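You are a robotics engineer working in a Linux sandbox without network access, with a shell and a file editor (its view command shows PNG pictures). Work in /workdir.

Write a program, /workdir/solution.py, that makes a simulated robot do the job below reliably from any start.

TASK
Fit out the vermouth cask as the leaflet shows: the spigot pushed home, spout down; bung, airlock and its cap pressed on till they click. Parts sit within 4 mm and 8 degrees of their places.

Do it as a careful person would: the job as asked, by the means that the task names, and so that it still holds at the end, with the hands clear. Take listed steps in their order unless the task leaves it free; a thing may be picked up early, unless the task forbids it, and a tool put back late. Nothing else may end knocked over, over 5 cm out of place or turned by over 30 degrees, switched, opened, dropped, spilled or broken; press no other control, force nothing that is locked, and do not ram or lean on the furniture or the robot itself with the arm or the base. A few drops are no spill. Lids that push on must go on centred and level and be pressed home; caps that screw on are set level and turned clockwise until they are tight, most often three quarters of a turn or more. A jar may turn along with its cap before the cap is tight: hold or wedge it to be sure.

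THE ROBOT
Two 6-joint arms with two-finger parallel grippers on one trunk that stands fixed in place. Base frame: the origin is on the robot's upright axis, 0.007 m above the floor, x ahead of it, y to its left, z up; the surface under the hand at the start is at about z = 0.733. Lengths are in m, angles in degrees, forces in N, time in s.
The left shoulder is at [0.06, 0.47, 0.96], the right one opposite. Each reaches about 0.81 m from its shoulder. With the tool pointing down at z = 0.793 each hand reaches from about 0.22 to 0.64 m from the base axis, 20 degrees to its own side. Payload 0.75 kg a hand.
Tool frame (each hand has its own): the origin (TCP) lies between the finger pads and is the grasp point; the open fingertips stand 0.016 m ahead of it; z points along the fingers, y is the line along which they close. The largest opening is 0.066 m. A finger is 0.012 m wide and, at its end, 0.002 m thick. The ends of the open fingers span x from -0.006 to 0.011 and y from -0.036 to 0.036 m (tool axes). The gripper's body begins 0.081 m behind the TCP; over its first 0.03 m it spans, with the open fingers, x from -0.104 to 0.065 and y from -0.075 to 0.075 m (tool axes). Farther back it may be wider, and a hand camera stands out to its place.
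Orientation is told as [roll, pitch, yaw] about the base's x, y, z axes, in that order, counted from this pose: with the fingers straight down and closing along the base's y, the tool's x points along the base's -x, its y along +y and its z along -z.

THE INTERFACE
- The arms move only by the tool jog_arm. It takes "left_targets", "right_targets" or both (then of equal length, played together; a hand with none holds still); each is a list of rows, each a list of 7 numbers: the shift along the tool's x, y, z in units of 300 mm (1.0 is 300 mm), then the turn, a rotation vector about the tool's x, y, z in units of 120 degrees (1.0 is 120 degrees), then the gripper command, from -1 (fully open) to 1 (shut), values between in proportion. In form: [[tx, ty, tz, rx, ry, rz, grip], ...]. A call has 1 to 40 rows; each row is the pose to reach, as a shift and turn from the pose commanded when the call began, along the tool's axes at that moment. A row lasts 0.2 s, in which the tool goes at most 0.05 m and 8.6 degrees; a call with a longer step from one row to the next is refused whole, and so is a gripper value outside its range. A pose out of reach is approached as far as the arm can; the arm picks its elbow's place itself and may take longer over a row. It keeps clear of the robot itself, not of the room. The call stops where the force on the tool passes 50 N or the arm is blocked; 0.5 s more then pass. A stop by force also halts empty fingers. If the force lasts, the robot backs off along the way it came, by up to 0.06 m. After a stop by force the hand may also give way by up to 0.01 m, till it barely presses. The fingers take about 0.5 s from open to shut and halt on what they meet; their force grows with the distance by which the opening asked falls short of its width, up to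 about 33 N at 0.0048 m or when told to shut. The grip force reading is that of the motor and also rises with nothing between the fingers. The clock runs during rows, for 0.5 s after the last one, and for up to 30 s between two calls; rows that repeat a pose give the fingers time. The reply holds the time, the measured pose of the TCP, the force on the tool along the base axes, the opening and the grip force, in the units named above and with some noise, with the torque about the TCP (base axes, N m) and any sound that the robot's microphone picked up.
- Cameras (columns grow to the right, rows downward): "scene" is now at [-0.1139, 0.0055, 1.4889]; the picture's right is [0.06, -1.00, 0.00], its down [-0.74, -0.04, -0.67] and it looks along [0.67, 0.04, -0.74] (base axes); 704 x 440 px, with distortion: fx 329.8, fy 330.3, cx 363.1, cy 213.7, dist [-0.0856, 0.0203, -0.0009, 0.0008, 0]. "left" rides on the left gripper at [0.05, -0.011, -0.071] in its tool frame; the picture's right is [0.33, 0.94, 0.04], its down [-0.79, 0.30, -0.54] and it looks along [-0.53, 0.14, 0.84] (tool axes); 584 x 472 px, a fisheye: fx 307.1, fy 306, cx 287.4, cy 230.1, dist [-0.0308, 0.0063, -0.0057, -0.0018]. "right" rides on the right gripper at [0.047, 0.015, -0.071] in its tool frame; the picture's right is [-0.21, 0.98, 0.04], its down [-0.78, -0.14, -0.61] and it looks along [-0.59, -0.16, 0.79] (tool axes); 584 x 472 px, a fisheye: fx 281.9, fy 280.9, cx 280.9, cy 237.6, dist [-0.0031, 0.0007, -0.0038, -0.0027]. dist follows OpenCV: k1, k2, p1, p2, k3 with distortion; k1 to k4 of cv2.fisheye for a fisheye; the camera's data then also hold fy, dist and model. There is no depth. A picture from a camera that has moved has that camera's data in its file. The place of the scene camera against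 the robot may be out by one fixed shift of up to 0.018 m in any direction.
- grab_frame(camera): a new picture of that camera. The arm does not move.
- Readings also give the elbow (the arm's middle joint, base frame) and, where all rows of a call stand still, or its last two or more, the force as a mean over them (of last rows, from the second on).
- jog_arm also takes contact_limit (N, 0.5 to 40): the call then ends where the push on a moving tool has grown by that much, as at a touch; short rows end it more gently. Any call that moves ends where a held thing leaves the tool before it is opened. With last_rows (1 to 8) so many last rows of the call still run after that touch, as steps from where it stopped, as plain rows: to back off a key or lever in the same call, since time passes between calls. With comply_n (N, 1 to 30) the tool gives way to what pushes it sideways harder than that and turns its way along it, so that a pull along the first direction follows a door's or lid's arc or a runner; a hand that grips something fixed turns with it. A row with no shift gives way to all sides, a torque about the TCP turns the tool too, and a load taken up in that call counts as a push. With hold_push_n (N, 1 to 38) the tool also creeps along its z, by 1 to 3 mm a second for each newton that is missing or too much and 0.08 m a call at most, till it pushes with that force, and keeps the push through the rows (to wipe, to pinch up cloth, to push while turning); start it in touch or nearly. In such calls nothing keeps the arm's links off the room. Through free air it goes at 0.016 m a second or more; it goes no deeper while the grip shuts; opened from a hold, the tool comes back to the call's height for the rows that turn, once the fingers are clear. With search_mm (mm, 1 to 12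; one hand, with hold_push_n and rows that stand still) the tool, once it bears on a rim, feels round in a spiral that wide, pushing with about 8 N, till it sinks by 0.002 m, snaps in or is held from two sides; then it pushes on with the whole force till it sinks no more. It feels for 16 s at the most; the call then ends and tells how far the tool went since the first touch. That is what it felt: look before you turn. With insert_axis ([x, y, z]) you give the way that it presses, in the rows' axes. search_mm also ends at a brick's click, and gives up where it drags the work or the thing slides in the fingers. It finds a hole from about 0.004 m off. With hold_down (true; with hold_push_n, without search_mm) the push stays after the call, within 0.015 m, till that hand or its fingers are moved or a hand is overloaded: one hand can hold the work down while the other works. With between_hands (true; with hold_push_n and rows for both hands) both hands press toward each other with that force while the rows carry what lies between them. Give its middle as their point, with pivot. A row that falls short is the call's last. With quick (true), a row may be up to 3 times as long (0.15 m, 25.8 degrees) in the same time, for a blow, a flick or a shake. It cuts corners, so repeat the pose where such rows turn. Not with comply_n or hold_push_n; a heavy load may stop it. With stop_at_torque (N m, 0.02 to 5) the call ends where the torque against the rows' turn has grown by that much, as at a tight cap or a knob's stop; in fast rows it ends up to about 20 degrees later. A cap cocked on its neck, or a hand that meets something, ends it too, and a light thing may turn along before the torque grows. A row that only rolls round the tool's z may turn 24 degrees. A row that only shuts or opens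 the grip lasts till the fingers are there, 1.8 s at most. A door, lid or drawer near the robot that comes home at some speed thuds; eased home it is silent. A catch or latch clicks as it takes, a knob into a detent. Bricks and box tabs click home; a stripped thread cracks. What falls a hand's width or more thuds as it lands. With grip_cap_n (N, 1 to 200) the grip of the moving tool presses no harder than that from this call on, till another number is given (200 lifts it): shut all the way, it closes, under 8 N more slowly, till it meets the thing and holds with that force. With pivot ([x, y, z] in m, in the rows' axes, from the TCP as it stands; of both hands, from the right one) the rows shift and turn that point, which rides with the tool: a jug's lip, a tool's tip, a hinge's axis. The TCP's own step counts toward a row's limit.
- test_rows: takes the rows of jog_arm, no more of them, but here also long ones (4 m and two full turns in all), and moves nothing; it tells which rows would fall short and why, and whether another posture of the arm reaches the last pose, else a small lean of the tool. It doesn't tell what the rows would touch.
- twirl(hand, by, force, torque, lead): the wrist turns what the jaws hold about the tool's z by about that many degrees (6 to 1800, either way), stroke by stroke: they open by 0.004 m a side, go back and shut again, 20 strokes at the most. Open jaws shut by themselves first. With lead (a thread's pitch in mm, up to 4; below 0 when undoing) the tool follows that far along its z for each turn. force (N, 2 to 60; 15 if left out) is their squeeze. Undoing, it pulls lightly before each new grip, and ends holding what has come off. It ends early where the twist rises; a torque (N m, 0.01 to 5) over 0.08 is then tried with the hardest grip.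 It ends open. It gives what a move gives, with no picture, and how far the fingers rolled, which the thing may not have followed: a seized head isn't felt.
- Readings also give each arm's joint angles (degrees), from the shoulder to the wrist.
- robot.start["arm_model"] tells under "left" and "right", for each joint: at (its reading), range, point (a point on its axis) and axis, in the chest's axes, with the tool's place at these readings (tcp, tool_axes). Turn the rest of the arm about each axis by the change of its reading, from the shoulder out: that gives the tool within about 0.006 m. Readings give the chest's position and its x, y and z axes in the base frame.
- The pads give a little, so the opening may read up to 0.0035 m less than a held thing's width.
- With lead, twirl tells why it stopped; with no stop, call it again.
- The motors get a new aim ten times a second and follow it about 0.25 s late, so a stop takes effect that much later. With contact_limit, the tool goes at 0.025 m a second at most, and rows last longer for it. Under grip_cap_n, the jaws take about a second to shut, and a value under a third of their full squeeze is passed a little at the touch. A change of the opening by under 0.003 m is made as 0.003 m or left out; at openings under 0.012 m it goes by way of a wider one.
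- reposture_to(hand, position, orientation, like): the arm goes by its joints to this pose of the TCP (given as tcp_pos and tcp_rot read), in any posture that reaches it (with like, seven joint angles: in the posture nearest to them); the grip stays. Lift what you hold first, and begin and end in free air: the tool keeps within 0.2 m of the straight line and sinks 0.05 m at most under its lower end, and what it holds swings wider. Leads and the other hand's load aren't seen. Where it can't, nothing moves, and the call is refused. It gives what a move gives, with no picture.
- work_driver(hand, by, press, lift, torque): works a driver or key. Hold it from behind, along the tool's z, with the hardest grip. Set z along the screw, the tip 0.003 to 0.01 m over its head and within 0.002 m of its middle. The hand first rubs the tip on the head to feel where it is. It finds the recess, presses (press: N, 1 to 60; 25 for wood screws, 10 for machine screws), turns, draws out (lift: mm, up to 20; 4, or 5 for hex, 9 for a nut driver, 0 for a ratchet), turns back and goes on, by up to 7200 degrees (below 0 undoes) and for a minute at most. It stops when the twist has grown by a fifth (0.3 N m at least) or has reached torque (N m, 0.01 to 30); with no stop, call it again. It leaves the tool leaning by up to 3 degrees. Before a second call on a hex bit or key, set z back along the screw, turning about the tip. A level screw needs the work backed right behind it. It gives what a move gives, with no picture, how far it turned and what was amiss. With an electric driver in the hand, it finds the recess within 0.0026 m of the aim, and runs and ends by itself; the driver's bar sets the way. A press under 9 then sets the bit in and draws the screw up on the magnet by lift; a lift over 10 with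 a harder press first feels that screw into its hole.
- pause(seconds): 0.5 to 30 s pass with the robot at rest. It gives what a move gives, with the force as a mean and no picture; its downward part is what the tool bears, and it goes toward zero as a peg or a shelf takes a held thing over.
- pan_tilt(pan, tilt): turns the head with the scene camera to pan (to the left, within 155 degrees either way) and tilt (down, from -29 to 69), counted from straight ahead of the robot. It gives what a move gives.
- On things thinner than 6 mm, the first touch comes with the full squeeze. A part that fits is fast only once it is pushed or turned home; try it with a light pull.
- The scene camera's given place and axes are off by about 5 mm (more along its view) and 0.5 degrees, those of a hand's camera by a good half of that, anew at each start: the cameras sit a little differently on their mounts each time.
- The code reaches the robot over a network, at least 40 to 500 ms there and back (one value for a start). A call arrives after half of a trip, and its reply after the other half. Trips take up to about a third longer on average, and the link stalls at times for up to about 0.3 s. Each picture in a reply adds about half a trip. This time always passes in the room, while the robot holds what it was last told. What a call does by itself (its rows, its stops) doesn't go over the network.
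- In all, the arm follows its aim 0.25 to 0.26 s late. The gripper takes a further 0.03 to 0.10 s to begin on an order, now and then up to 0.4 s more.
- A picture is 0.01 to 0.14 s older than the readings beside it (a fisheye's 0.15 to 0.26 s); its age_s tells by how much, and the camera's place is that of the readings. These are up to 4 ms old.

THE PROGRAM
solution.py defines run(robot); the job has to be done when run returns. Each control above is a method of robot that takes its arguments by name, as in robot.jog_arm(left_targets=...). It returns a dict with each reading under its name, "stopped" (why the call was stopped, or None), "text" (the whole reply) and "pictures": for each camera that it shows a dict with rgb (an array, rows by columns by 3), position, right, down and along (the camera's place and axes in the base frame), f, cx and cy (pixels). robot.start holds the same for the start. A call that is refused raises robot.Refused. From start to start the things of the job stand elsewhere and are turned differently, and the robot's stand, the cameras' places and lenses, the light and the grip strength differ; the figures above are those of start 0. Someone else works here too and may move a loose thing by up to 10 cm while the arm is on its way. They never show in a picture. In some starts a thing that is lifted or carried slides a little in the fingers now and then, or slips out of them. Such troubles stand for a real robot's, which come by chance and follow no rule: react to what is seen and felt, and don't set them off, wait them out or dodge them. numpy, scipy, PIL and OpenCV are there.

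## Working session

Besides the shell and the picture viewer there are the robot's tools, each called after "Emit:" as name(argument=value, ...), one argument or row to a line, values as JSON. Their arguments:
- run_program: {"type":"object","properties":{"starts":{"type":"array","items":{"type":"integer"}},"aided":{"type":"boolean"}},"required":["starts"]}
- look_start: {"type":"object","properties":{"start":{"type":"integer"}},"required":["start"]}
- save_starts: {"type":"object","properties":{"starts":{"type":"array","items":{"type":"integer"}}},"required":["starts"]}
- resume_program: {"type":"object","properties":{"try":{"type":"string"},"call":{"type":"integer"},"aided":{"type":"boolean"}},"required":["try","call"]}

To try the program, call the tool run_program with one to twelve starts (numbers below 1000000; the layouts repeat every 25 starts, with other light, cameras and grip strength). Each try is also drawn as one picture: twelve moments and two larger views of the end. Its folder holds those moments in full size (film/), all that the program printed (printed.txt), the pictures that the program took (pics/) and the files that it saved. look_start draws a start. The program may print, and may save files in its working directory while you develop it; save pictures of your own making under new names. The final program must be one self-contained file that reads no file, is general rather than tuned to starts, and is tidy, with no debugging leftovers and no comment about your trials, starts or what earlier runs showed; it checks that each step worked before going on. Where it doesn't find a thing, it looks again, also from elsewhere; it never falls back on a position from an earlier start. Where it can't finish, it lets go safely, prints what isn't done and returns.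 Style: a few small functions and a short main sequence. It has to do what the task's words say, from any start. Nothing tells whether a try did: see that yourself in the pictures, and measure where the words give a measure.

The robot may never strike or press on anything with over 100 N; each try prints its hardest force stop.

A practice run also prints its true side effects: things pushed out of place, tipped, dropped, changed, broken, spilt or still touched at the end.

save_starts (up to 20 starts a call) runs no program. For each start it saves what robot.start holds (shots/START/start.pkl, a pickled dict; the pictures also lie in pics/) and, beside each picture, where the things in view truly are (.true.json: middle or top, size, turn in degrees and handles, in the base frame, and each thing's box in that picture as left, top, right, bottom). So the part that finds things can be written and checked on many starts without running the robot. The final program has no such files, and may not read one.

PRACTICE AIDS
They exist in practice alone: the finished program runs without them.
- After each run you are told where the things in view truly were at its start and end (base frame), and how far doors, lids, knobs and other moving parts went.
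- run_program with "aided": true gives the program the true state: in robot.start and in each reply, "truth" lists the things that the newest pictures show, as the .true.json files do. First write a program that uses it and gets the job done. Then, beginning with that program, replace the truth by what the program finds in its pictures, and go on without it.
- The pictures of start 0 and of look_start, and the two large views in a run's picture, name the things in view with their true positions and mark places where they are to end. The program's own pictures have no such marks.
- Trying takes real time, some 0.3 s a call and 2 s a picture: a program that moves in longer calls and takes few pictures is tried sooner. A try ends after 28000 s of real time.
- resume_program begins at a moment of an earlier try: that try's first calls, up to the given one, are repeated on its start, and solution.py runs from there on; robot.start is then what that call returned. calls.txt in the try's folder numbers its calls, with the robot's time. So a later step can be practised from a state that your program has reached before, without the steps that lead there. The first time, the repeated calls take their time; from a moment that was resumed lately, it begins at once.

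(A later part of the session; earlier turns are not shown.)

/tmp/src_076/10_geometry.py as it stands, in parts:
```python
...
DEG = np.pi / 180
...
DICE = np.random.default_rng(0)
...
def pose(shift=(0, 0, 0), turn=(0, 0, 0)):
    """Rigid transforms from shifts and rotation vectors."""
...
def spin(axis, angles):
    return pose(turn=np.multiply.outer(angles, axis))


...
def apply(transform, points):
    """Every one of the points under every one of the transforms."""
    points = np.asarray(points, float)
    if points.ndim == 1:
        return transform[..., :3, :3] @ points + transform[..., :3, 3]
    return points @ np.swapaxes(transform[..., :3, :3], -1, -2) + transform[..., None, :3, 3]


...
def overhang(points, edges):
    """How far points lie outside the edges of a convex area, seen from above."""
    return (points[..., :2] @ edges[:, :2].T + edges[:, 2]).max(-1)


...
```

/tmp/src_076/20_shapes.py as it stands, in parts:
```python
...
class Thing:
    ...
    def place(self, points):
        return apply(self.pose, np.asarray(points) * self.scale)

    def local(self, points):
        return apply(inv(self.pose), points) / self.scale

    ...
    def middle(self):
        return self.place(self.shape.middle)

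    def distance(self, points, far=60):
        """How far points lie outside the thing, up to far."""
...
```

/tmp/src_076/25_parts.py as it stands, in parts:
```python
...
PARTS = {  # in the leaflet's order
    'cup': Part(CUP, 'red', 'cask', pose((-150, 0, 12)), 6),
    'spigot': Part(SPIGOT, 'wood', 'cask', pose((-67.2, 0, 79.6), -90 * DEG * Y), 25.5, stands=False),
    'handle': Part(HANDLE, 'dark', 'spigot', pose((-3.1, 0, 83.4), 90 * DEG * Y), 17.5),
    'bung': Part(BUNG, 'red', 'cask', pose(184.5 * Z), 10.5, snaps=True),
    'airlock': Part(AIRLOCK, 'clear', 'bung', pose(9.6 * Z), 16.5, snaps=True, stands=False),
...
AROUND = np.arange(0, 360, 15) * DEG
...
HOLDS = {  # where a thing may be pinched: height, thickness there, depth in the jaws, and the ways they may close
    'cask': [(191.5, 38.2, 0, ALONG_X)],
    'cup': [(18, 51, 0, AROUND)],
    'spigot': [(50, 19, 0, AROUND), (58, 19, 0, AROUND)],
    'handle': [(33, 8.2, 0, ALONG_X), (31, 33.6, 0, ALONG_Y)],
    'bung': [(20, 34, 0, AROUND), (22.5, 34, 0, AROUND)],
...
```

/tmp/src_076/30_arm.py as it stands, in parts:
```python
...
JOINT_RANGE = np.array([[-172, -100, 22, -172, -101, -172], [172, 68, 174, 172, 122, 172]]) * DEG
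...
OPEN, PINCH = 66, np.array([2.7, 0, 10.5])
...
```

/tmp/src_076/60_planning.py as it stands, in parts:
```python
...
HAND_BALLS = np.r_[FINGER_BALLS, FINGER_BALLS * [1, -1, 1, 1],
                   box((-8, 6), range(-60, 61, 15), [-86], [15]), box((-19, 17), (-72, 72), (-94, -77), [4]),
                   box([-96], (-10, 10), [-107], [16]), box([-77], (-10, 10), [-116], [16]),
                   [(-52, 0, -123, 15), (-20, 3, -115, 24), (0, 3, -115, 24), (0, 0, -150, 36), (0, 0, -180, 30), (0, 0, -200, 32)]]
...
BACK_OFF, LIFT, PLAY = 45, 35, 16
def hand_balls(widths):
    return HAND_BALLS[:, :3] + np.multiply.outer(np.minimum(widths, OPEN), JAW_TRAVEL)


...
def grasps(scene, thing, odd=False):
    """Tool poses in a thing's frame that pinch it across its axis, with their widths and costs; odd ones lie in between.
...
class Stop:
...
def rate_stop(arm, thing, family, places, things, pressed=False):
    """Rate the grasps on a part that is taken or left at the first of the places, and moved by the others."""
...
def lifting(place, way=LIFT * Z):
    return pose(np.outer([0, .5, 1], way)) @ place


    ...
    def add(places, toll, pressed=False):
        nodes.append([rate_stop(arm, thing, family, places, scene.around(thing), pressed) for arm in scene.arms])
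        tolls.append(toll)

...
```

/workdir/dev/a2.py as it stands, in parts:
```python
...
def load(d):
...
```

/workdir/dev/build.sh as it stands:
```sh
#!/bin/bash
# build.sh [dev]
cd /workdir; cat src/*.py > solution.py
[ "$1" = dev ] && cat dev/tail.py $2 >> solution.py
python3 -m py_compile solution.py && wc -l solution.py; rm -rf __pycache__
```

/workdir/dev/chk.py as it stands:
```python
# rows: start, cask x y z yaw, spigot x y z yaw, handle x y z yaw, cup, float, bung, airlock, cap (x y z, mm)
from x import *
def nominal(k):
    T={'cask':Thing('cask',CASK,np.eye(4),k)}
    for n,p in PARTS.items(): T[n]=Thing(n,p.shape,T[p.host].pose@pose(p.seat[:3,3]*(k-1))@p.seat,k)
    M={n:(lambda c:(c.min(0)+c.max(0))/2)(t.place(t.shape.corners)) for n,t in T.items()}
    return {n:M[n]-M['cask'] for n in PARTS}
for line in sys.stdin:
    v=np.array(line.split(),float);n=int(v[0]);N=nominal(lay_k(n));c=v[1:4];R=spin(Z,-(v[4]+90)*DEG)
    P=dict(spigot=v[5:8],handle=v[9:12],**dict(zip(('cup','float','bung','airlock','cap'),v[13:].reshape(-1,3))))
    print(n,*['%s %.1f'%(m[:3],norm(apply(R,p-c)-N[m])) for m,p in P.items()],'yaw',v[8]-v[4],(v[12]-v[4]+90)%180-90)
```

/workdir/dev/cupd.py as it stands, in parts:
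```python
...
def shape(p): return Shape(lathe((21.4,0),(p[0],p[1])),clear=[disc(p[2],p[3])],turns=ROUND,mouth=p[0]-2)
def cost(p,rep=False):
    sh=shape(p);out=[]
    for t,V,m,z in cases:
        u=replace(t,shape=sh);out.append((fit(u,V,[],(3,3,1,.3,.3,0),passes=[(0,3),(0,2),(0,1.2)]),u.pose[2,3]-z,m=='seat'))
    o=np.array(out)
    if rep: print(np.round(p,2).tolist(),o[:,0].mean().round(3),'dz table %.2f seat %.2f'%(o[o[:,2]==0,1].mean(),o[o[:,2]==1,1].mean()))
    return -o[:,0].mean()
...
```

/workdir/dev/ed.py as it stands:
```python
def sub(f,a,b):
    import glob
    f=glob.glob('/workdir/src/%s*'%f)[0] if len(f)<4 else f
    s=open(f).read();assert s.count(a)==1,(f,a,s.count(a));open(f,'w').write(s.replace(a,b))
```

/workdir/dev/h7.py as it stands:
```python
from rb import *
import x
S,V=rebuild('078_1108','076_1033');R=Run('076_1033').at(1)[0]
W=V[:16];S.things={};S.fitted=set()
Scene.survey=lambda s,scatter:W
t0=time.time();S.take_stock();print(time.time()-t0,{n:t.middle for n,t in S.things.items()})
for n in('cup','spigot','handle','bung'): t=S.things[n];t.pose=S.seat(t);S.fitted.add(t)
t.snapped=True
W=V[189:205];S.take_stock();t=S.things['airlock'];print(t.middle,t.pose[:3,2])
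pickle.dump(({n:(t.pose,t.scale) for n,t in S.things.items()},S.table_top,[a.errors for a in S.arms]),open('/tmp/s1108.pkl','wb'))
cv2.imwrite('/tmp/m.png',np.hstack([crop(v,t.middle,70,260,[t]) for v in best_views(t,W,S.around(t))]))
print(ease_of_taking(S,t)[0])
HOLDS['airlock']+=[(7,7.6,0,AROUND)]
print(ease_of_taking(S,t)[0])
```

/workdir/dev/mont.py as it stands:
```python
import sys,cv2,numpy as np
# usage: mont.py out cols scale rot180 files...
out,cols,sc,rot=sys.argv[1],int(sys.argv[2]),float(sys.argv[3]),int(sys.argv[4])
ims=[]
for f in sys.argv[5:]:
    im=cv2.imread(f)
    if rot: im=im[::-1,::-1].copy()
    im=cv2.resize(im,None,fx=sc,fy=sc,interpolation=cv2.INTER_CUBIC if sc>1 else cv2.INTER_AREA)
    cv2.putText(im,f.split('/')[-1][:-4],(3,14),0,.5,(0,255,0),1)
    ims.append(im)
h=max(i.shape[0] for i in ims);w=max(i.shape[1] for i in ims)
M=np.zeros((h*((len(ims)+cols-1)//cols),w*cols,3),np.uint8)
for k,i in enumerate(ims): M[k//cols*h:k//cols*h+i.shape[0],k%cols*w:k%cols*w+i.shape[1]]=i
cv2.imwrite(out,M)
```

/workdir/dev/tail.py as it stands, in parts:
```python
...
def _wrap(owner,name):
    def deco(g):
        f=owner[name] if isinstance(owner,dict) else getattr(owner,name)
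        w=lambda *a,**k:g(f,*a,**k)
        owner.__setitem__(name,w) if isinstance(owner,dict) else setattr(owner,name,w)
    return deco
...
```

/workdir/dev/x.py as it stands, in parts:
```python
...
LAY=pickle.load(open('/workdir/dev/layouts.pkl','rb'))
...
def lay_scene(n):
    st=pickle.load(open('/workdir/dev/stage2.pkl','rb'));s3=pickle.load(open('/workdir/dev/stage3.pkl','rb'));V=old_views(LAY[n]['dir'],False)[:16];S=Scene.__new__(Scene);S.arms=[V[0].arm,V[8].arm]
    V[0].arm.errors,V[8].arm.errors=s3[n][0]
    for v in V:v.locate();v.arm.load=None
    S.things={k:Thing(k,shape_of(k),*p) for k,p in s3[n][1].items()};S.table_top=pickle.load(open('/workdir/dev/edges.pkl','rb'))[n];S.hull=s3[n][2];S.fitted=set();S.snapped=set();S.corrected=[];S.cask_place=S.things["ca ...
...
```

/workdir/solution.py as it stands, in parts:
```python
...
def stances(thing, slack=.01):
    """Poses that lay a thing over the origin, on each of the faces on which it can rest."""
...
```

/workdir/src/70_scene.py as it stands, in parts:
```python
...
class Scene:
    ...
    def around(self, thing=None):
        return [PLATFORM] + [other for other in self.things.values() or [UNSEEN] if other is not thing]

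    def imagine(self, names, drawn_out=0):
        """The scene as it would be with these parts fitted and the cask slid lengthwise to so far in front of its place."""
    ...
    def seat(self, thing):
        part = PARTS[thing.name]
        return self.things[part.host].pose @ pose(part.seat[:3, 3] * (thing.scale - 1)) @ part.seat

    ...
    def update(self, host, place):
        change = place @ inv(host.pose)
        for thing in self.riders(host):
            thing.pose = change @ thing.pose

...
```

View /tmp/m.png

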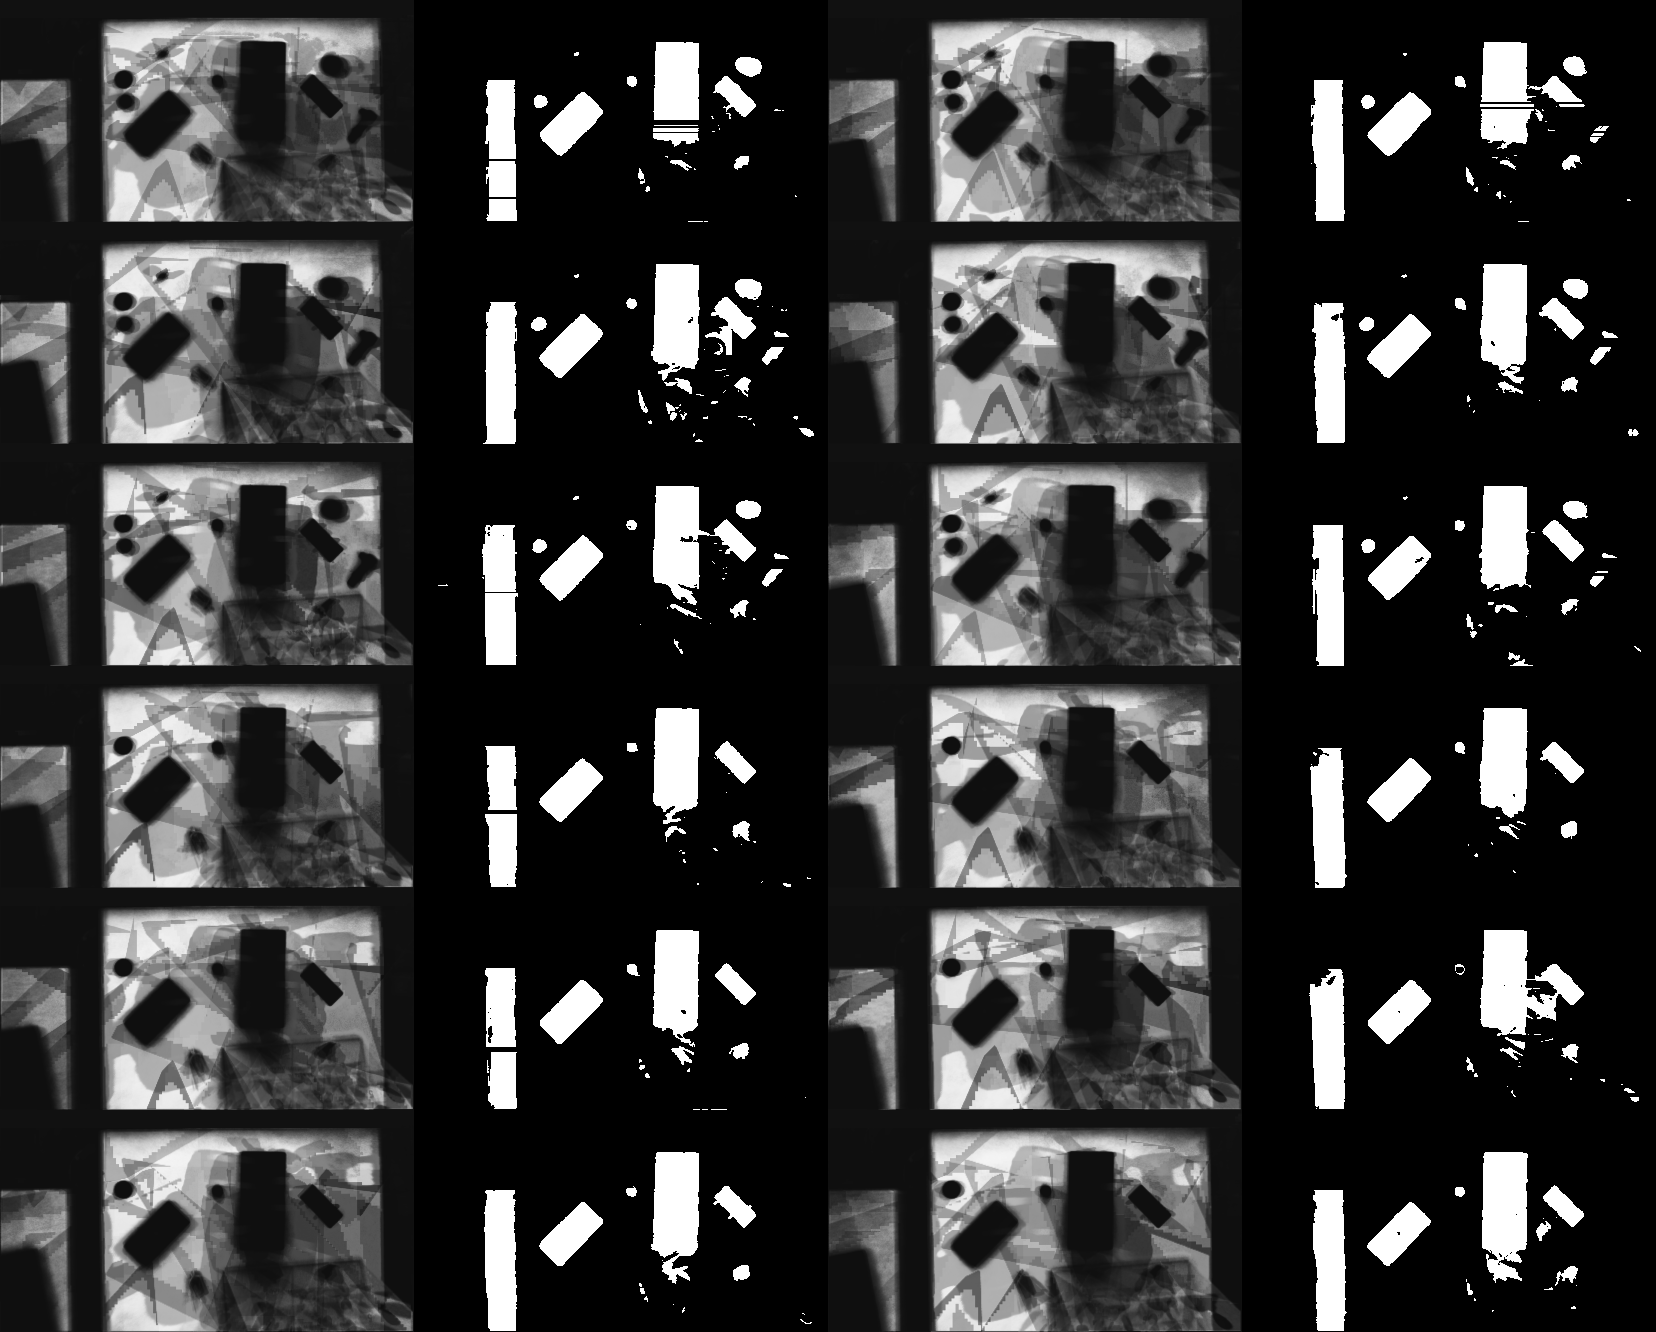

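```bash
cd /workdir/dev; sed -i 's/^W=V\[189:205\];/[v.locate() for v in V];W=V[189:205];/' h7.py; python h7.py
```

```text
157.28071904182434 {'cask': array([405.7, 206.8, 842.1]), 'leaflet': array([668.4, 303.2, 867.7]), 'table': array([500.,   0., 712.]), 'block': array([ 498.5, -108.7,  748.4]), 'rest': array([418.6, 383.8, 758.6]), 'cup': array([325. , 414.6, 749.4]), 'spigot': array([503.6, 496.2, 750.7]), 'handle': array([291.5, -92.3, 758.1]), 'bung': array([ 432.9, -203.5,  750.9]), 'float': array([372.9,  72.5, 764. ]), 'cap': array([ 367.7, -210.1,  750.9]), 'airlock': array([594.2,  29.1, 756.9])}
[638.    5.8 757.2] [0.8 0.4 0.4]
inf
10.925047879139251
```

View /tmp/m.png

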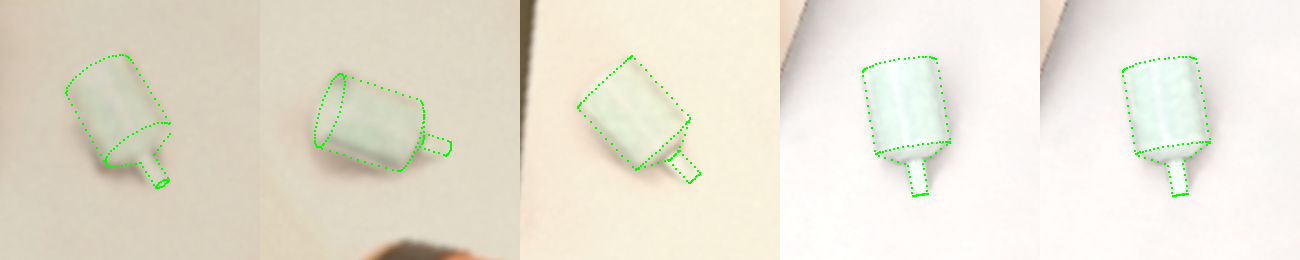

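```bash
cd /workdir/dev; python - <<'E'
import pickle
s=pickle.load(open('/workdir/shots/0/start.pkl','rb'))
m=s['arm_model']['left'];print([j['range'] for j in m['joints']] if 'joints' in m else m)
E
cat > h8.py <<'E'
from x import *
import x
from multiprocessing import Pool
g0=grasps;H0=list(HOLDS['airlock'])
def skewed(amount):
    def g(scene,thing,odd=False):
        tools,widths,costs=g0(scene,thing,odd)
        c=apply(tools,PINCH);turn=pose(c)@spin(thing.pose[2,:3],DICE.uniform(-amount,amount)*DEG)@pose(-c)
        tools=turn@tools
        gaps=(thing.distance(apply(thing.pose @ tools, hand_balls(widths + PLAY))) - HAND_BALLS[:, 3]).min(1)
        return tools,widths,np.where(gaps>2,costs,np.inf)
    return g
def can(S,t):
    for k in range(30):
        f=x.grasps(S,t,k>0)
        if min(rate_stop(a,t,f,lifting(t.pose),S.around(t)).cost.min() for a in S.arms)<np.inf: return 1
    return 0
def job(n):
    S0,V=lay_scene(n);R=np.random.default_rng(n);out=[]
    for c,name in enumerate(PARTS):
        S=S0.imagine(list(PARTS)[:c]);t=S.things[name]=copy(S.things[name]);P=t.pose;m=t.middle;k=0
        while k<8:
            a=R.uniform(0,6.3);t.pose=pose(m+R.uniform(40,100)*np.array([np.cos(a),np.sin(a),0]),R.uniform(0,6.3)*Z)@pose(-m)@P
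            if overhang(t.middle,S.table_top)>-40 or t.middle[0]<200 or min(o.distance(t.place(t.shape.corners)).min() for o in S.around(t) if o.name!='table')<15: continue
            k+=1;r=[can(S,t)]
            if not r[0]:
                JOINT_RANGE[1,1]=70.5*DEG;r.append(can(S,t))
                HOLDS['airlock']=H0+[(7,7.6,0,AROUND)];r.append(r[-1] or can(S,t) if name=='airlock' else r[-1])
                x.grasps=skewed(35);r.append(r[-1] or can(S,t));x.grasps=g0
                JOINT_RANGE[1,1]=68*DEG;HOLDS['airlock']=H0
                print(n,name,t.middle[:2].round(),r,'r %.0f'%min(norm((t.middle-a.shoulder)[:2]) for a in S.arms),'cask',S.things['cask'].local(t.middle)[:2].round(),flush=True)
            out.append((r*4)[:4])
    return out
R=np.array(sum(Pool(2).map(job,sorted(LAY),1),[]));print(len(R),(1-R).sum(0))
E
time python h8.py
```

```text
{'at': [51.96, 17.32, 0.0, 72.81, -0.06, 90.78, 51.87], 'range': [[-175.0, 175.0], [-104.0, 70.0], [0.0, 0.0], [2.0, 178.0], [-175.0, 175.0], [-105.0, 126.0], [-175.0, 175.0]], 'point': [[0.06, 0.47, -0.048], [0.06, 0.47, 0.0], [0.06, 0.47, 0.0], [0.15, 0.3549, 0.2687], [0.2733, 0.1974, 0.2682], [0.3349, 0.1186, 0.268], [0.334, 0.12, 0.1633]], 'axis': [[0.0, 0.0, -1.0], [0.7876, 0.6162, 0.0], [0.0, 0.0, 0.0], [0.7876, 0.6162, 0.0], [-0.6162, 0.7876, 0.0022], [0.7876, 0.6162, 0.0011], [0.0089, -0.0132, 0.9999]], 'slides': [False, False, False, False, False, False, False], 'tcp': [0.3332, 0.1212, 0.0683], 'tool_axes': [[-1.0, 0.0007, 0.0081], [0.0008, 0.9999, 0.0132], [-0.0081, 0.0132, -0.9999]]}
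4 handle [670. -21.] [0, 0, 0, 1] r 757 cask [331. -76.]
4 handle [682. -33.] [0, 0, 0, 0] r 759 cask [347. -85.]
5 handle [599.  10.] [0, 0, 0, 1] r 708 cask [ 209. -138.]
5 handle [582.  20.] [0, 0, 0, 1] r 689 cask [ 193. -124.]
8 airlock [643.  -5.] [0, 0, 1, 1] r 746 cask [ 180. -192.]
11 airlock [690. 135.] [0, 0, 1, 1] r 714 cask [244. -94.]
10 cap [ 728. -125.] [0, 1, 1, 1] r 752 cask [ 191. -223.]
11 airlock [664. 199.] [0, 0, 0, 0] r 662 cask [240. -24.]
13 float [631.  66.] [0, 0, 0, 0] r 700 cask [157. -89.]
13 float [672. 129.] [0, 0, 0, 0] r 701 cask [190. -25.]
13 float [662.  56.] [0, 0, 0, 0] r 731 cask [188. -96.]
11 airlock [710. 152.] [0, 0, 0, 0] r 723 cask [268. -85.]
13 float [674.  74.] [0, 0, 0, 0] r 730 cask [197. -77.]
13 float [643.  75.] [0, 0, 0, 0] r 704 cask [167. -80.]
11 airlock [668. 163.] [0, 0, 1, 1] r 681 cask [231. -59.]
13 float [660. 120.] [0, 0, 0, 0] r 694 cask [179. -35.]
11 airlock [686. 130.] [0, 0, 1, 1] r 712 cask [237. -98.]
13 float [681.  47.] [0, 0, 0, 0] r 751 cask [ 206. -103.]
15 float [709. -58.] [0, 1, 1, 1] r 769 cask [ 167. -357.]
14 float [712. -51.] [0, 0, 0, 0] r 774 cask [ 58. 375.]
15 float [712. -36.] [0, 0, 0, 0] r 783 cask [ 176. -337.]
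21 cap [593.  25.] [0, 1, 1, 1] r 694 cask [ 198. -158.]
21 cap [528.  97.] [0, 0, 0, 0] r 598 cask [135. -85.]
21 cap [621.  99.] [0, 0, 0, 0] r 672 cask [227. -86.]
23 airlock [732. -97.] [0, 0, 0, 0] r 769 cask [ 237. -154.]
21 cap [613.  30.] [0, 0, 0, 0] r 707 cask [ 218. -154.]
23 airlock [631. -41.] [0, 1, 1, 1] r 714 cask [130. -96.]
21 cap [637.  58.] [0, 0, 0, 0] r 710 cask [ 243. -127.]
21 cap [600.  20.] [0, 0, 0, 0] r 703 cask [ 205. -163.]
21 cap [624.  44.] [0, 0, 0, 0] r 707 cask [ 229. -141.]
1344 [30 26 22 19]
real	4m2.921s
user	7m22.242s
sys	0m26.424s
```

```bash
cd /workdir/dev; cat > h2.py <<'E'
from ed import sub
sub('25',"for height in (38, 52) for bite in (0, 8)],","for height in (38, 52) for bite in (0, 8)] + [(7, 7.6, 0, AROUND)],")
sub('60',"3 * (heights < 10)","7 * (heights < 10)")
E
python h2.py
cat > resume1108.py <<'E'

@_wrap(Scene,'__init__')
def _(f,S,robot):
    for side in('left','right'): robot.start.setdefault('pictures',{}).update(robot.grab_frame(camera=side)['pictures'])
    f(S,robot);_ST['S']=S
@_wrap(Scene,'get_bearings')
def _(f,S,V):
    f(S,V)
    for n in('cup','spigot','handle','bung'):
        t=S.things[n]=Thing(n,PARTS[n].shape,np.eye(4),S.things['cask'].scale);t.pose=S.seat(t);S.fitted.add(t)
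    t.snapped=True
E
./build.sh dev /workdir/dev/resume1108.py; grep -n "" ../runs/078_start1108/calls.txt | awk '$2>1270 && $2<1400' | awk '{printf "%s %s %s; ",$1,$2,substr($4,1,4)}' | sed 's/[0-9]*://g'
```

```text
1675 solution.py
524 1272.5 jog_; 525 1272.8 grab; 526 1273.9 repo; 527 1277.5 jog_; 528 1277.8 grab; 529 1278.9 repo; 530 1282.9 jog_; 531 1286.9 jog_; 532 1290.8 jog_; 533 1291.1 grab; 534 1292.2 repo; 535 1295.6 jog_; 536 1299.0 jog_; 537 1299.2 grab; 538 1300.4 repo; 539 1304.7 jog_; 540 1305.0 grab; 541 1306.1 repo; 542 1310.9 jog_; 543 1315.7 jog_; 544 1316.0 grab; 545 1317.1 repo; 546 1320.2 jog_; 547 1321.2 repo; 548 1324.4 jog_; 549 1326.0 jog_; 550 1326.2 grab; 551 1327.3 repo; 552 1331.3 jog_; 553 1331.6 grab; 554 1332.7 repo; 555 1336.1 jog_; 556 1339.5 jog_; 557 1339.7 grab; 558 1340.9 repo; 559 1345.3 jog_; 560 1345.5 grab; 561 1345.9 grab; 562 1347.0 repo; 563 1351.2 jog_; 564 1355.4 jog_; 565 1359.4 jog_; 566 1363.4 jog_; 567 1363.7 grab; 568 1364.8 repo; 569 1369.2 jog_; 570 1369.5 grab; 571 1370.6 repo; 572 1375.2 jog_; 573 1379.6 jog_; 574 1379.9 grab; 575 1397.0 repo; 
```

Emit:
resume_program(
  try="078_start1108",
  call=526,
  aided=true,
)

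```text
start 1108: the program ran to its end; ended at 1758 s after 204 calls; force stops 0; side effects: none; picture: runs/079_start1108/film.png
truly, at the start (base frame, m): vermouth cask middle [0.405, 0.203, 0.84], turned -91.0 degrees; wooden spigot middle [0.504, 0.491, 0.749], turned -39.0 degrees; spigot handle middle [0.289, -0.095, 0.756], turned -59.0 degrees; copper drip cup middle [0.325, 0.411, 0.749], turned -138.0 degrees; airlock float middle [0.371, 0.069, 0.762], turned -144.0 degrees; bored bung middle [0.431, -0.207, 0.749], turned 3.0 degrees; airlock body middle [0.593, 0.025, 0.755], turned 49.0 degrees; airlock cap middle [0.366, -0.214, 0.749], turned -87.0 degrees; fittings block middle [0.497, -0.112, 0.747], turned -45.0 degrees; tap rest middle [0.418, 0.379, 0.757], turned -136.0 degrees
truly, at the end (base frame, m): vermouth cask middle [0.405, 0.203, 0.84], turned -91.0 degrees; wooden spigot middle [0.331, 0.204, 0.811], turned -91.0 degrees; spigot handle middle [0.292, 0.205, 0.835], turned -89.0 degrees; copper drip cup middle [0.292, 0.206, 0.762], turned 101.0 degrees; airlock float middle [0.454, 0.201, 1.001], turned 142.0 degrees; bored bung middle [0.454, 0.202, 0.948], turned -1.0 degrees; airlock body middle [0.454, 0.202, 0.98], turned 118.0 degrees; airlock cap middle [0.454, 0.202, 1.022], turned -160.0 degrees; tap rest middle [0.418, 0.379, 0.757], turned -136.0 degrees
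All parts are fitted.
airR _ airL > floL > capR _ capL > hanL | fitted 7 | real 527 cpu 174
```

```bash
cd /workdir/dev; sed -n 3,16p ../runs/079_start1108/log.txt | cut -c1-200; (python mock.py > /tmp/mock_after2.txt 2>&1); diff <(sort -n /tmp/mock_after.txt | sed 's/ [0-9]*s$//') <(sort -n /tmp/mock_after2.txt | sed 's/ [0-9]*s$//') | cut -c1-300
```

```text
[61 1401s] STOCK#1 cask [405. 206. 841.] z1.00; leaflet [667. 302. 866.] z1.00; table [500.   0. 711.] z1.00; cup [294. 208. 763.] z1.00; spigot [330. 207. 813.] z-0.00; handle [293. 208. 839.] z1.00;
[61 1401s] VISIT#2 airlock right cost 14.6 tilt 48 h 6 w 8.2 at [610.  -8. 739.] q [ 43.  63.  50. -29.  22.  39.]
[66 1443s]   cask [0.59] [ 0.9 -0.9 -0.1 -0.   0.1 -0.1]
[66 1443s]   watch#3 airlock table [0.38, 0.12] [ 0.7 -2.   2.4 -3.3  0.7 -0.2]
[71 1451s]   settle 4 [-2.2 -0.5 -1.5 -0.1 -0.1 -0.1] F [ 5.5  5.3 -9.5]
[72 1452s]   width 8.3
[73 1454s] SET_DOWN#4 airlock right cost 10.4 tilt 19 h 6 w 8.2 at [295. -76. 756.] q [ 53.  30. 100.  24.  44. -72.]
[77 1463s]   watch#5 airlock hand [0.28, 0.29] [ 0.3 -0.8  0.9 -0.8 -1.4 -1. ]
[78 1466s]   settle 1 [ 0.6  0.3  0.1 -0.1 -0.  -0.3] F [ -7.1 -11.8   4.6]
[83 1473s]   watch#6 airlock table [0.45, 0.46] [-0.7  2.6 -0.1  1.6 -0.5 -0.1]
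[83 1473s] VISIT#7 airlock left cost 3.1 tilt 31 h 52 w 40.8 at [293. -76. 756.] q [-61.  36.  96. -35.  23.  39.]
[91 1494s]   cask [0.0] [-0.  0.  0. -0.  0.  0.]
[91 1494s]   watch#8 airlock table [0.5, 0.5] [-0.4 -1.4 -0.6 -1.   0.4  0. ]
[94 1499s]   settle 2 [ 0.9 -0.1  0.4 -0.1 -0.   0.2] F [-7.2 12.7  6.4]
```

```bash
cd /workdir/dev; cat > h9.py <<'E'
from mock import *
def prep(S):
    t=S.things['cap'];st=min(stances(t),key=lambda s:s[2,2]);t.pose=pose((*t.middle[:2],S.things['table'].pose[2,3]))@st
def one(n): job(n,prep)
Pool(2).map(one,[0,1,5,12],1)
E
timeout 560 python h9.py | sed 's/|.*| flo/../' | cut -c1-200; ./build.sh; cp ../solution.py /tmp/solution_080.py; rm -rf /tmp/src_080; cp -r ../src /tmp/src_080
```

```text
 0 .. R2/40 >4 | cap R9/40 _8 R3/54 >2 37s
 1 .. R2/30 >4 | cap L10/40 _8 L3/54 >2 39s
 5 .. L2/10 >3 | cap R9/40 _8 R3/54 >3 39s
12 .. R2/40 >4 | cap R9/43 _8 R3/54 >2 43s
1571 solution.py
```

Emit:
run_program(
  starts=[1208,1233,1206,1207,1217,1220,1213,1211,1223,1214,1203,1222],
  aided=false,
)

```text
start 1208: the simulator could not run this start; take another

start 1233: the program ran to its end; ended at 890 s after 367 calls; force stops 0; side effects: none; picture: runs/080_start1233/film.png
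truly, at the start (base frame, m): vermouth cask middle [0.405, 0.203, 0.84], turned -91.0 degrees; wooden spigot middle [0.512, 0.497, 0.749], turned -44.0 degrees; spigot handle middle [0.289, -0.095, 0.756], turned -59.0 degrees; copper drip cup middle [0.325, 0.411, 0.749], turned -138.0 degrees; airlock float middle [0.371, 0.069, 0.762], turned -144.0 degrees; bored bung middle [0.431, -0.207, 0.749], turned 3.0 degrees; airlock body middle [0.593, 0.025, 0.755], turned 49.0 degrees; airlock cap middle [0.366, -0.214, 0.749], turned -87.0 degrees; fittings block middle [0.497, -0.112, 0.747], turned -45.0 degrees; tap rest middle [0.418, 0.379, 0.757], turned -136.0 degrees
truly, at the end (base frame, m): vermouth cask middle [0.405, 0.203, 0.84], turned -91.0 degrees; wooden spigot middle [0.33, 0.204, 0.811], turned -91.0 degrees; spigot handle middle [0.292, 0.205, 0.835], turned 91.0 degrees; copper drip cup middle [0.293, 0.206, 0.762], turned 112.0 degrees; airlock float middle [0.456, 0.202, 1.001], turned 148.0 degrees; bored bung middle [0.454, 0.202, 0.948], turned -1.0 degrees; airlock body middle [0.454, 0.202, 0.98], turned 134.0 degrees; airlock cap middle [0.454, 0.202, 1.022], turned -161.0 degrees; tap rest middle [0.418, 0.379, 0.757], turned -136.0 degrees
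All parts are fitted.

start 1206: the program ran to its end; ended at 724 s after 358 calls; force stops 0; side effects: none; picture: runs/080_start1206/film.png
truly, at the start (base frame, m): vermouth cask middle [0.379, 0.101, 0.836], turned -87.0 degrees; wooden spigot middle [0.449, 0.383, 0.746], turned 77.0 degrees; spigot handle middle [0.271, -0.229, 0.754], turned 108.0 degrees; copper drip cup middle [0.327, -0.047, 0.746], turned 138.0 degrees; airlock float middle [0.569, -0.174, 0.759], turned -72.0 degrees; bored bung middle [0.535, -0.108, 0.746], turned -137.0 degrees; airlock body middle [0.428, -0.255, 0.757], turned -119.0 degrees; airlock cap middle [0.315, 0.241, 0.746], turned 0.0 degrees; fittings block middle [0.441, -0.144, 0.744], turned -85.0 degrees; tap rest middle [0.366, 0.382, 0.754], turned -69.0 degrees
truly, at the end (base frame, m): vermouth cask middle [0.378, 0.102, 0.836], turned -87.0 degrees; wooden spigot middle [0.306, 0.098, 0.807], turned -87.0 degrees; spigot handle middle [0.268, 0.096, 0.831], turned -85.0 degrees; copper drip cup middle [0.269, 0.096, 0.759], turned 160.0 degrees; airlock float middle [0.428, 0.104, 0.993], turned -71.0 degrees; bored bung middle [0.427, 0.104, 0.941], turned -87.0 degrees; airlock body middle [0.427, 0.104, 0.973], turned -93.0 degrees; airlock cap middle [0.427, 0.104, 1.014], turned 121.0 degrees; tap rest middle [0.366, 0.382, 0.754], turned -69.0 degrees
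Looking again, because the cap is not where it should be
All parts are fitted.

start 1207: the program ran to its end; ended at 632 s after 281 calls; force stops 0; side effects: none; picture: runs/080_start1207/film.png
truly, at the start (base frame, m): vermouth cask middle [0.347, 0.111, 0.834], turned -98.0 degrees; wooden spigot middle [0.295, 0.347, 0.744], turned 73.0 degrees; spigot handle middle [0.38, -0.244, 0.751], turned 113.0 degrees; copper drip cup middle [0.253, 0.361, 0.744], turned -137.0 degrees; airlock float middle [0.344, -0.281, 0.757], turned 62.0 degrees; bored bung middle [0.227, -0.215, 0.744], turned -169.0 degrees; airlock body middle [0.42, -0.023, 0.75], turned -42.0 degrees; airlock cap middle [0.321, -0.148, 0.744], turned 80.0 degrees; fittings block middle [0.456, -0.173, 0.742], turned -91.0 degrees
truly, at the end (base frame, m): vermouth cask middle [0.347, 0.111, 0.834], turned -98.0 degrees; wooden spigot middle [0.275, 0.122, 0.805], turned -98.0 degrees; spigot handle middle [0.237, 0.127, 0.829], turned -98.0 degrees; copper drip cup middle [0.238, 0.128, 0.757], turned 72.0 degrees; airlock float middle [0.398, 0.103, 0.992], turned 19.0 degrees; bored bung middle [0.395, 0.104, 0.94], turned 64.0 degrees; airlock body middle [0.395, 0.104, 0.972], turned -150.0 degrees; airlock cap middle [0.395, 0.104, 1.013], turned 142.0 degrees; tap rest middle [0.446, 0.333, 0.752], turned -57.0 degrees
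All parts are fitted.

start 1217: the program ran to its end; ended at 820 s after 375 calls; force stops 0; side effects: none; picture: runs/080_start1217/film.png
truly, at the start (base frame, m): vermouth cask middle [0.411, 0.058, 0.851], turned -79.0 degrees; wooden spigot middle [0.567, 0.244, 0.759], turned -46.0 degrees; spigot handle middle [0.435, -0.205, 0.767], turned 51.0 degrees; copper drip cup middle [0.303, 0.215, 0.76], turned 32.0 degrees; airlock float middle [0.395, -0.293, 0.773], turned -138.0 degrees; bored bung middle [0.349, -0.213, 0.76], turned 68.0 degrees; airlock body middle [0.315, -0.083, 0.766], turned 45.0 degrees; airlock cap middle [0.493, -0.067, 0.76], turned 30.0 degrees; fittings block middle [0.53, -0.219, 0.757], turned 97.0 degrees; tap rest middle [0.411, 0.27, 0.768], turned -108.0 degrees
truly, at the end (base frame, m): vermouth cask middle [0.411, 0.057, 0.851], turned -79.0 degrees; wooden spigot middle [0.338, 0.043, 0.821], turned -79.0 degrees; spigot handle middle [0.299, 0.036, 0.846], turned 101.0 degrees; copper drip cup middle [0.3, 0.036, 0.773], turned -138.0 degrees; airlock float middle [0.461, 0.066, 1.012], turned -57.0 degrees; bored bung middle [0.459, 0.066, 0.958], turned -4.0 degrees; airlock body middle [0.459, 0.066, 0.991], turned 106.0 degrees; airlock cap middle [0.459, 0.066, 1.033], turned 7.0 degrees; tap rest middle [0.411, 0.27, 0.768], turned -108.0 degrees
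All parts are fitted.

start 1220: the program ran to its end; ended at 612 s after 295 calls; force stops 0; side effects: none; picture: runs/080_start1220/film.png
truly, at the start (base frame, m): vermouth cask middle [0.393, 0.057, 0.837], turned -94.0 degrees; wooden spigot middle [0.381, 0.336, 0.748], turned -90.0 degrees; spigot handle middle [0.525, -0.132, 0.755], turned -19.0 degrees; copper drip cup middle [0.337, -0.216, 0.748], turned 145.0 degrees; airlock float middle [0.372, -0.102, 0.761], turned -106.0 degrees; bored bung middle [0.351, -0.292, 0.748], turned 86.0 degrees; airlock body middle [0.299, -0.113, 0.754], turned -142.0 degrees; airlock cap middle [0.523, 0.218, 0.748], turned 86.0 degrees; tap rest middle [0.423, 0.247, 0.756], turned -127.0 degrees; fittings block middle [0.443, -0.179, 0.746], turned -94.0 degrees; leaflet middle [0.69, 0.168, 0.858], turned -98.0 degrees
truly, at the end (base frame, m): vermouth cask middle [0.393, 0.056, 0.837], turned -94.0 degrees; wooden spigot middle [0.321, 0.061, 0.808], turned -94.0 degrees; spigot handle middle [0.283, 0.063, 0.832], turned -93.0 degrees; copper drip cup middle [0.284, 0.062, 0.761], turned 176.0 degrees; airlock cap middle [0.441, 0.053, 1.015], turned 147.0 degrees; tap rest middle [0.423, 0.247, 0.756], turned -127.0 degrees; fittings block middle [0.443, -0.179, 0.746], turned -94.0 degrees
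All parts are fitted.

start 1213: the program ran to its end; ended at 1106 s after 457 calls; force stops 0; side effects: none; picture: runs/080_start1213/film.png
truly, at the start (base frame, m): vermouth cask middle [0.426, 0.184, 0.838], turned -95.0 degrees; wooden spigot middle [0.501, 0.357, 0.75], turned 77.0 degrees; spigot handle middle [0.559, -0.174, 0.757], turned 12.0 degrees; copper drip cup middle [0.25, 0.43, 0.75], turned -131.0 degrees; bored bung middle [0.441, 0.012, 0.75], turned -49.0 degrees; airlock body middle [0.452, -0.067, 0.756], turned 125.0 degrees; airlock cap middle [0.33, 0.02, 0.75], turned 37.0 degrees; fittings block middle [0.559, -0.051, 0.748], turned -78.0 degrees
truly, at the end (base frame, m): vermouth cask middle [0.425, 0.234, 0.838], turned -91.0 degrees; wooden spigot middle [0.353, 0.235, 0.81], turned -91.0 degrees; spigot handle middle [0.316, 0.236, 0.833], turned 91.0 degrees; copper drip cup middle [0.316, 0.235, 0.763], turned 73.0 degrees; airlock float middle [0.472, 0.233, 0.994], turned -127.0 degrees; bored bung middle [0.472, 0.233, 0.942], turned -85.0 degrees; airlock body middle [0.472, 0.233, 0.973], turned 138.0 degrees; airlock cap middle [0.472, 0.233, 1.014], turned 110.0 degrees; tap rest middle [0.444, 0.432, 0.758], turned -85.0 degrees
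Looking again, because the cask is not where it was
All parts are fitted.

start 1211: the program ran to its end; ended at 984 s after 438 calls; force stops 0; side effects: none; picture: runs/080_start1211/film.png
truly, at the start (base frame, m): vermouth cask middle [0.394, 0.13, 0.833], turned -70.0 degrees; wooden spigot middle [0.408, 0.28, 0.75], turned -149.0 degrees; spigot handle middle [0.474, -0.044, 0.757], turned 176.0 degrees; copper drip cup middle [0.237, 0.408, 0.75], turned 155.0 degrees; airlock float middle [0.363, -0.056, 0.762], turned 43.0 degrees; bored bung middle [0.61, -0.171, 0.75], turned 125.0 degrees; airlock cap middle [0.407, -0.211, 0.75], turned -89.0 degrees; tap rest middle [0.311, 0.349, 0.757], turned -99.0 degrees; leaflet middle [0.524, 0.431, 0.873], turned -58.0 degrees; fittings block middle [0.586, -0.045, 0.748], turned -71.0 degrees
truly, at the end (base frame, m): vermouth cask middle [0.395, 0.126, 0.833], turned -71.0 degrees; wooden spigot middle [0.331, 0.104, 0.806], turned -71.0 degrees; spigot handle middle [0.297, 0.092, 0.829], turned 109.0 degrees; copper drip cup middle [0.298, 0.093, 0.762], turned 25.0 degrees; tap rest middle [0.311, 0.349, 0.757], turned -99.0 degrees; leaflet middle [0.524, 0.431, 0.873], turned -58.0 degrees
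Looking again, because the bung is not where it should be
All parts are fitted.

start 1223: the program ran to its end; ended at 718 s after 339 calls; force stops 0; side effects: none; picture: runs/080_start1223/film.png
truly, at the start (base frame, m): vermouth cask middle [0.462, 0.053, 0.838], turned -91.0 degrees; wooden spigot middle [0.561, 0.168, 0.756], turned 178.0 degrees; spigot handle middle [0.448, -0.117, 0.763], turned 94.0 degrees; copper drip cup middle [0.503, -0.073, 0.757], turned -63.0 degrees; airlock float middle [0.374, -0.32, 0.768], turned 31.0 degrees; bored bung middle [0.389, -0.173, 0.756], turned -1.0 degrees; airlock body middle [0.637, -0.082, 0.762], turned 133.0 degrees; airlock cap middle [0.33, 0.171, 0.756], turned 48.0 degrees; fittings block middle [0.526, -0.218, 0.754], turned -84.0 degrees
truly, at the end (base frame, m): vermouth cask middle [0.463, 0.049, 0.838], turned -90.0 degrees; wooden spigot middle [0.397, 0.048, 0.811], turned -90.0 degrees; spigot handle middle [0.362, 0.048, 0.833], turned 91.0 degrees; copper drip cup middle [0.362, 0.047, 0.768], turned -94.0 degrees; airlock float middle [0.506, 0.049, 0.981], turned 118.0 degrees; bored bung middle [0.507, 0.049, 0.933], turned 114.0 degrees; airlock body middle [0.507, 0.049, 0.962], turned -121.0 degrees; airlock cap middle [0.507, 0.049, 0.999], turned 96.0 degrees; tap rest middle [0.523, 0.294, 0.763], turned -81.0 degrees
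All parts are fitted.

start 1214: the program ran to its end; ended at 858 s after 376 calls; force stops 0; side effects: none; picture: runs/080_start1214/film.png
truly, at the start (base frame, m): vermouth cask middle [0.347, 0.046, 0.837], turned 180.0 degrees; wooden spigot middle [0.384, 0.354, 0.756], turned 164.0 degrees; spigot handle middle [0.32, -0.237, 0.763], turned 3.0 degrees; copper drip cup middle [0.273, 0.309, 0.756], turned 9.0 degrees; airlock float middle [0.613, -0.064, 0.768], turned -93.0 degrees; bored bung middle [0.202, -0.276, 0.756], turned -91.0 degrees; airlock body middle [0.498, -0.016, 0.762], turned -50.0 degrees; airlock cap middle [0.295, -0.307, 0.756], turned -60.0 degrees; fittings block middle [0.419, -0.267, 0.782], turned -151.0 degrees; tap rest middle [0.486, 0.225, 0.763], turned -90.0 degrees; leaflet middle [0.684, 0.194, 0.873], turned -99.0 degrees
truly, at the end (base frame, m): vermouth cask middle [0.348, 0.046, 0.837], turned 179.0 degrees; wooden spigot middle [0.349, 0.111, 0.811], turned 179.0 degrees; spigot handle middle [0.349, 0.146, 0.832], turned -179.0 degrees; copper drip cup middle [0.349, 0.146, 0.768], turned 155.0 degrees; airlock float middle [0.348, 0.002, 0.98], turned -82.0 degrees; bored bung middle [0.347, 0.002, 0.933], turned -136.0 degrees; airlock body middle [0.347, 0.002, 0.961], turned -169.0 degrees; airlock cap middle [0.347, 0.002, 0.999], turned 36.0 degrees; fittings block middle [0.419, -0.267, 0.782], turned -151.0 degrees; tap rest middle [0.486, 0.225, 0.763], turned -90.0 degrees
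Looking again, because the bung is not where it should be
All parts are fitted.

start 1203: the program ran to its end; ended at 688 s after 321 calls; force stops 0; side effects: none; picture: runs/080_start1203/film.png
truly, at the start (base frame, m): vermouth cask middle [0.459, 0.181, 0.828], turned -109.0 degrees; wooden spigot middle [0.433, 0.375, 0.746], turned 54.0 degrees; spigot handle middle [0.256, -0.026, 0.753], turned 122.0 degrees; copper drip cup middle [0.605, 0.344, 0.746], turned -3.0 degrees; airlock float middle [0.366, 0.026, 0.758], turned 120.0 degrees; bored bung middle [0.447, -0.264, 0.746], turned 168.0 degrees; airlock body middle [0.48, 0.03, 0.752], turned 131.0 degrees; airlock cap middle [0.347, -0.155, 0.746], turned 153.0 degrees; fittings block middle [0.496, -0.154, 0.744], turned -65.0 degrees
truly, at the end (base frame, m): vermouth cask middle [0.465, 0.176, 0.828], turned -109.0 degrees; wooden spigot middle [0.402, 0.197, 0.801], turned -109.0 degrees; spigot handle middle [0.37, 0.208, 0.823], turned 70.0 degrees; copper drip cup middle [0.369, 0.209, 0.758], turned -15.0 degrees; airlock float middle [0.508, 0.161, 0.971], turned 122.0 degrees; bored bung middle [0.507, 0.162, 0.924], turned 71.0 degrees; airlock body middle [0.507, 0.162, 0.952], turned -158.0 degrees; airlock cap middle [0.507, 0.162, 0.99], turned -163.0 degrees; tap rest middle [0.525, 0.323, 0.753], turned -100.0 degrees
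All parts are fitted.

start 1222: the program ran to its end; ended at 660 s after 313 calls; force stops 0; side effects: none; picture: runs/080_start1222/film.png
truly, at the start (base frame, m): vermouth cask middle [0.481, 0.104, 0.845], turned -87.0 degrees; wooden spigot middle [0.637, 0.427, 0.757], turned -74.0 degrees; spigot handle middle [0.467, -0.001, 0.766], turned -129.0 degrees; copper drip cup middle [0.439, -0.087, 0.759], turned 122.0 degrees; airlock float middle [0.358, -0.025, 0.772], turned -179.0 degrees; bored bung middle [0.507, -0.27, 0.759], turned -176.0 degrees; airlock body middle [0.358, -0.098, 0.765], turned -100.0 degrees; airlock cap middle [0.384, 0.32, 0.759], turned 96.0 degrees; fittings block middle [0.558, -0.126, 0.757], turned -79.0 degrees
truly, at the end (base frame, m): vermouth cask middle [0.481, 0.104, 0.845], turned -87.0 degrees; wooden spigot middle [0.411, 0.101, 0.817], turned -87.0 degrees; spigot handle middle [0.374, 0.099, 0.84], turned -88.0 degrees; copper drip cup middle [0.374, 0.099, 0.771], turned 70.0 degrees; bored bung middle [0.527, 0.106, 0.947], turned 165.0 degrees; airlock cap middle [0.527, 0.106, 1.017], turned 130.0 degrees
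All parts are fitted.
```

```bash
cd /workdir/dev; cat > e080.txt <<'E'
1233 405 203 840 -91 330 204 811 -91 292 205 835 91 293 206 762 456 202 1001 454 202 948 454 202 980 454 202 1022
1206 378 102 836 -87 306 98 807 -87 268 96 831 -85 269 96 759 428 104 993 427 104 941 427 104 973 427 104 1014
1207 347 111 834 -98 275 122 805 -98 237 127 829 -98 238 128 757 398 103 992 395 104 940 395 104 972 395 104 1013
1217 411 57 851 -79 338 43 821 -79 299 36 846 101 300 36 773 461 66 1012 459 66 958 459 66 991 459 66 1033
1220 393 56 837 -94 321 61 808 -94 283 63 832 -93 284 62 761 nan nan nan nan nan nan nan nan nan 441 53 1015
1213 425 234 838 -91 353 235 810 -91 316 236 833 91 316 235 763 472 233 994 472 233 942 472 233 973 472 233 1014
1211 395 126 833 -71 331 104 806 -71 297 92 829 109 298 93 762 nan nan nan nan nan nan nan nan nan nan nan nan
1223 463 49 838 -90 397 48 811 -90 362 48 833 91 362 47 768 506 49 981 507 49 933 507 49 962 507 49 999
1214 348 46 837 179 349 111 811 179 349 146 832 181 349 146 768 348 2 980 347 2 933 347 2 961 347 2 999
1203 465 176 828 -109 402 197 801 -109 370 208 823 70 369 209 758 508 161 971 507 162 924 507 162 952 507 162 990
1222 481 104 845 -87 411 101 817 -87 374 99 840 -88 374 99 771 nan nan nan 527 106 947 nan nan nan 527 106 1017
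E
python chk.py < e080.txt; cd ../runs; F=""; for s in 1211 1220 1222; do F="$F $(ls 080_start$s/pics/*.png | tail -9 | sed -n '1p;2p;3p;7p;8p')"; done; python ../dev/mont.py /tmp/m.png 5 0.55 0 $F; python ../dev/mont.py /tmp/m2.png 4 0.5 0 080_start1213/film/*.png
```

```text
1233 spi 1.3 han 3.4 cup 1.1 flo 2.7 bun 1.1 air 1.3 cap 1.8 yaw 0.0 2.0
1206 spi 2.2 han 3.4 cup 0.6 flo 2.0 bun 0.8 air 1.1 cap 1.3 yaw 0.0 2.0
1207 spi 2.1 han 3.4 cup 1.7 flo 3.3 bun 0.5 air 1.2 cap 1.3 yaw 0.0 0.0
1217 spi 2.3 han 3.7 cup 1.2 flo 2.2 bun 0.8 air 1.1 cap 1.4 yaw 0.0 0.0
1220 spi 2.1 han 3.5 cup 1.7 flo nan bun nan air nan cap 1.6 yaw 0.0 1.0
1213 spi 1.2 han 3.4 cup 1.5 flo 2.5 bun 0.9 air 1.1 cap 1.9 yaw 0.0 2.0
1211 spi 1.8 han 2.7 cup 0.6 flo nan bun nan air nan cap nan yaw 0.0 0.0
1223 spi 2.6 han 3.8 cup 2.6 flo 1.7 bun 0.4 air 0.3 cap 0.3 yaw 0.0 1.0
1214 spi 1.9 han 3.6 cup 1.2 flo 2.0 bun 1.0 air 0.8 cap 1.9 yaw 0.0 2.0
1203 spi 2.3 han 3.6 cup 1.7 flo 1.7 bun 0.5 air 0.5 cap 0.9 yaw 0.0 -1.0
1222 spi 2.0 han 3.6 cup 1.7 flo nan bun 1.1 air nan cap 1.7 yaw 0.0 -1.0
```

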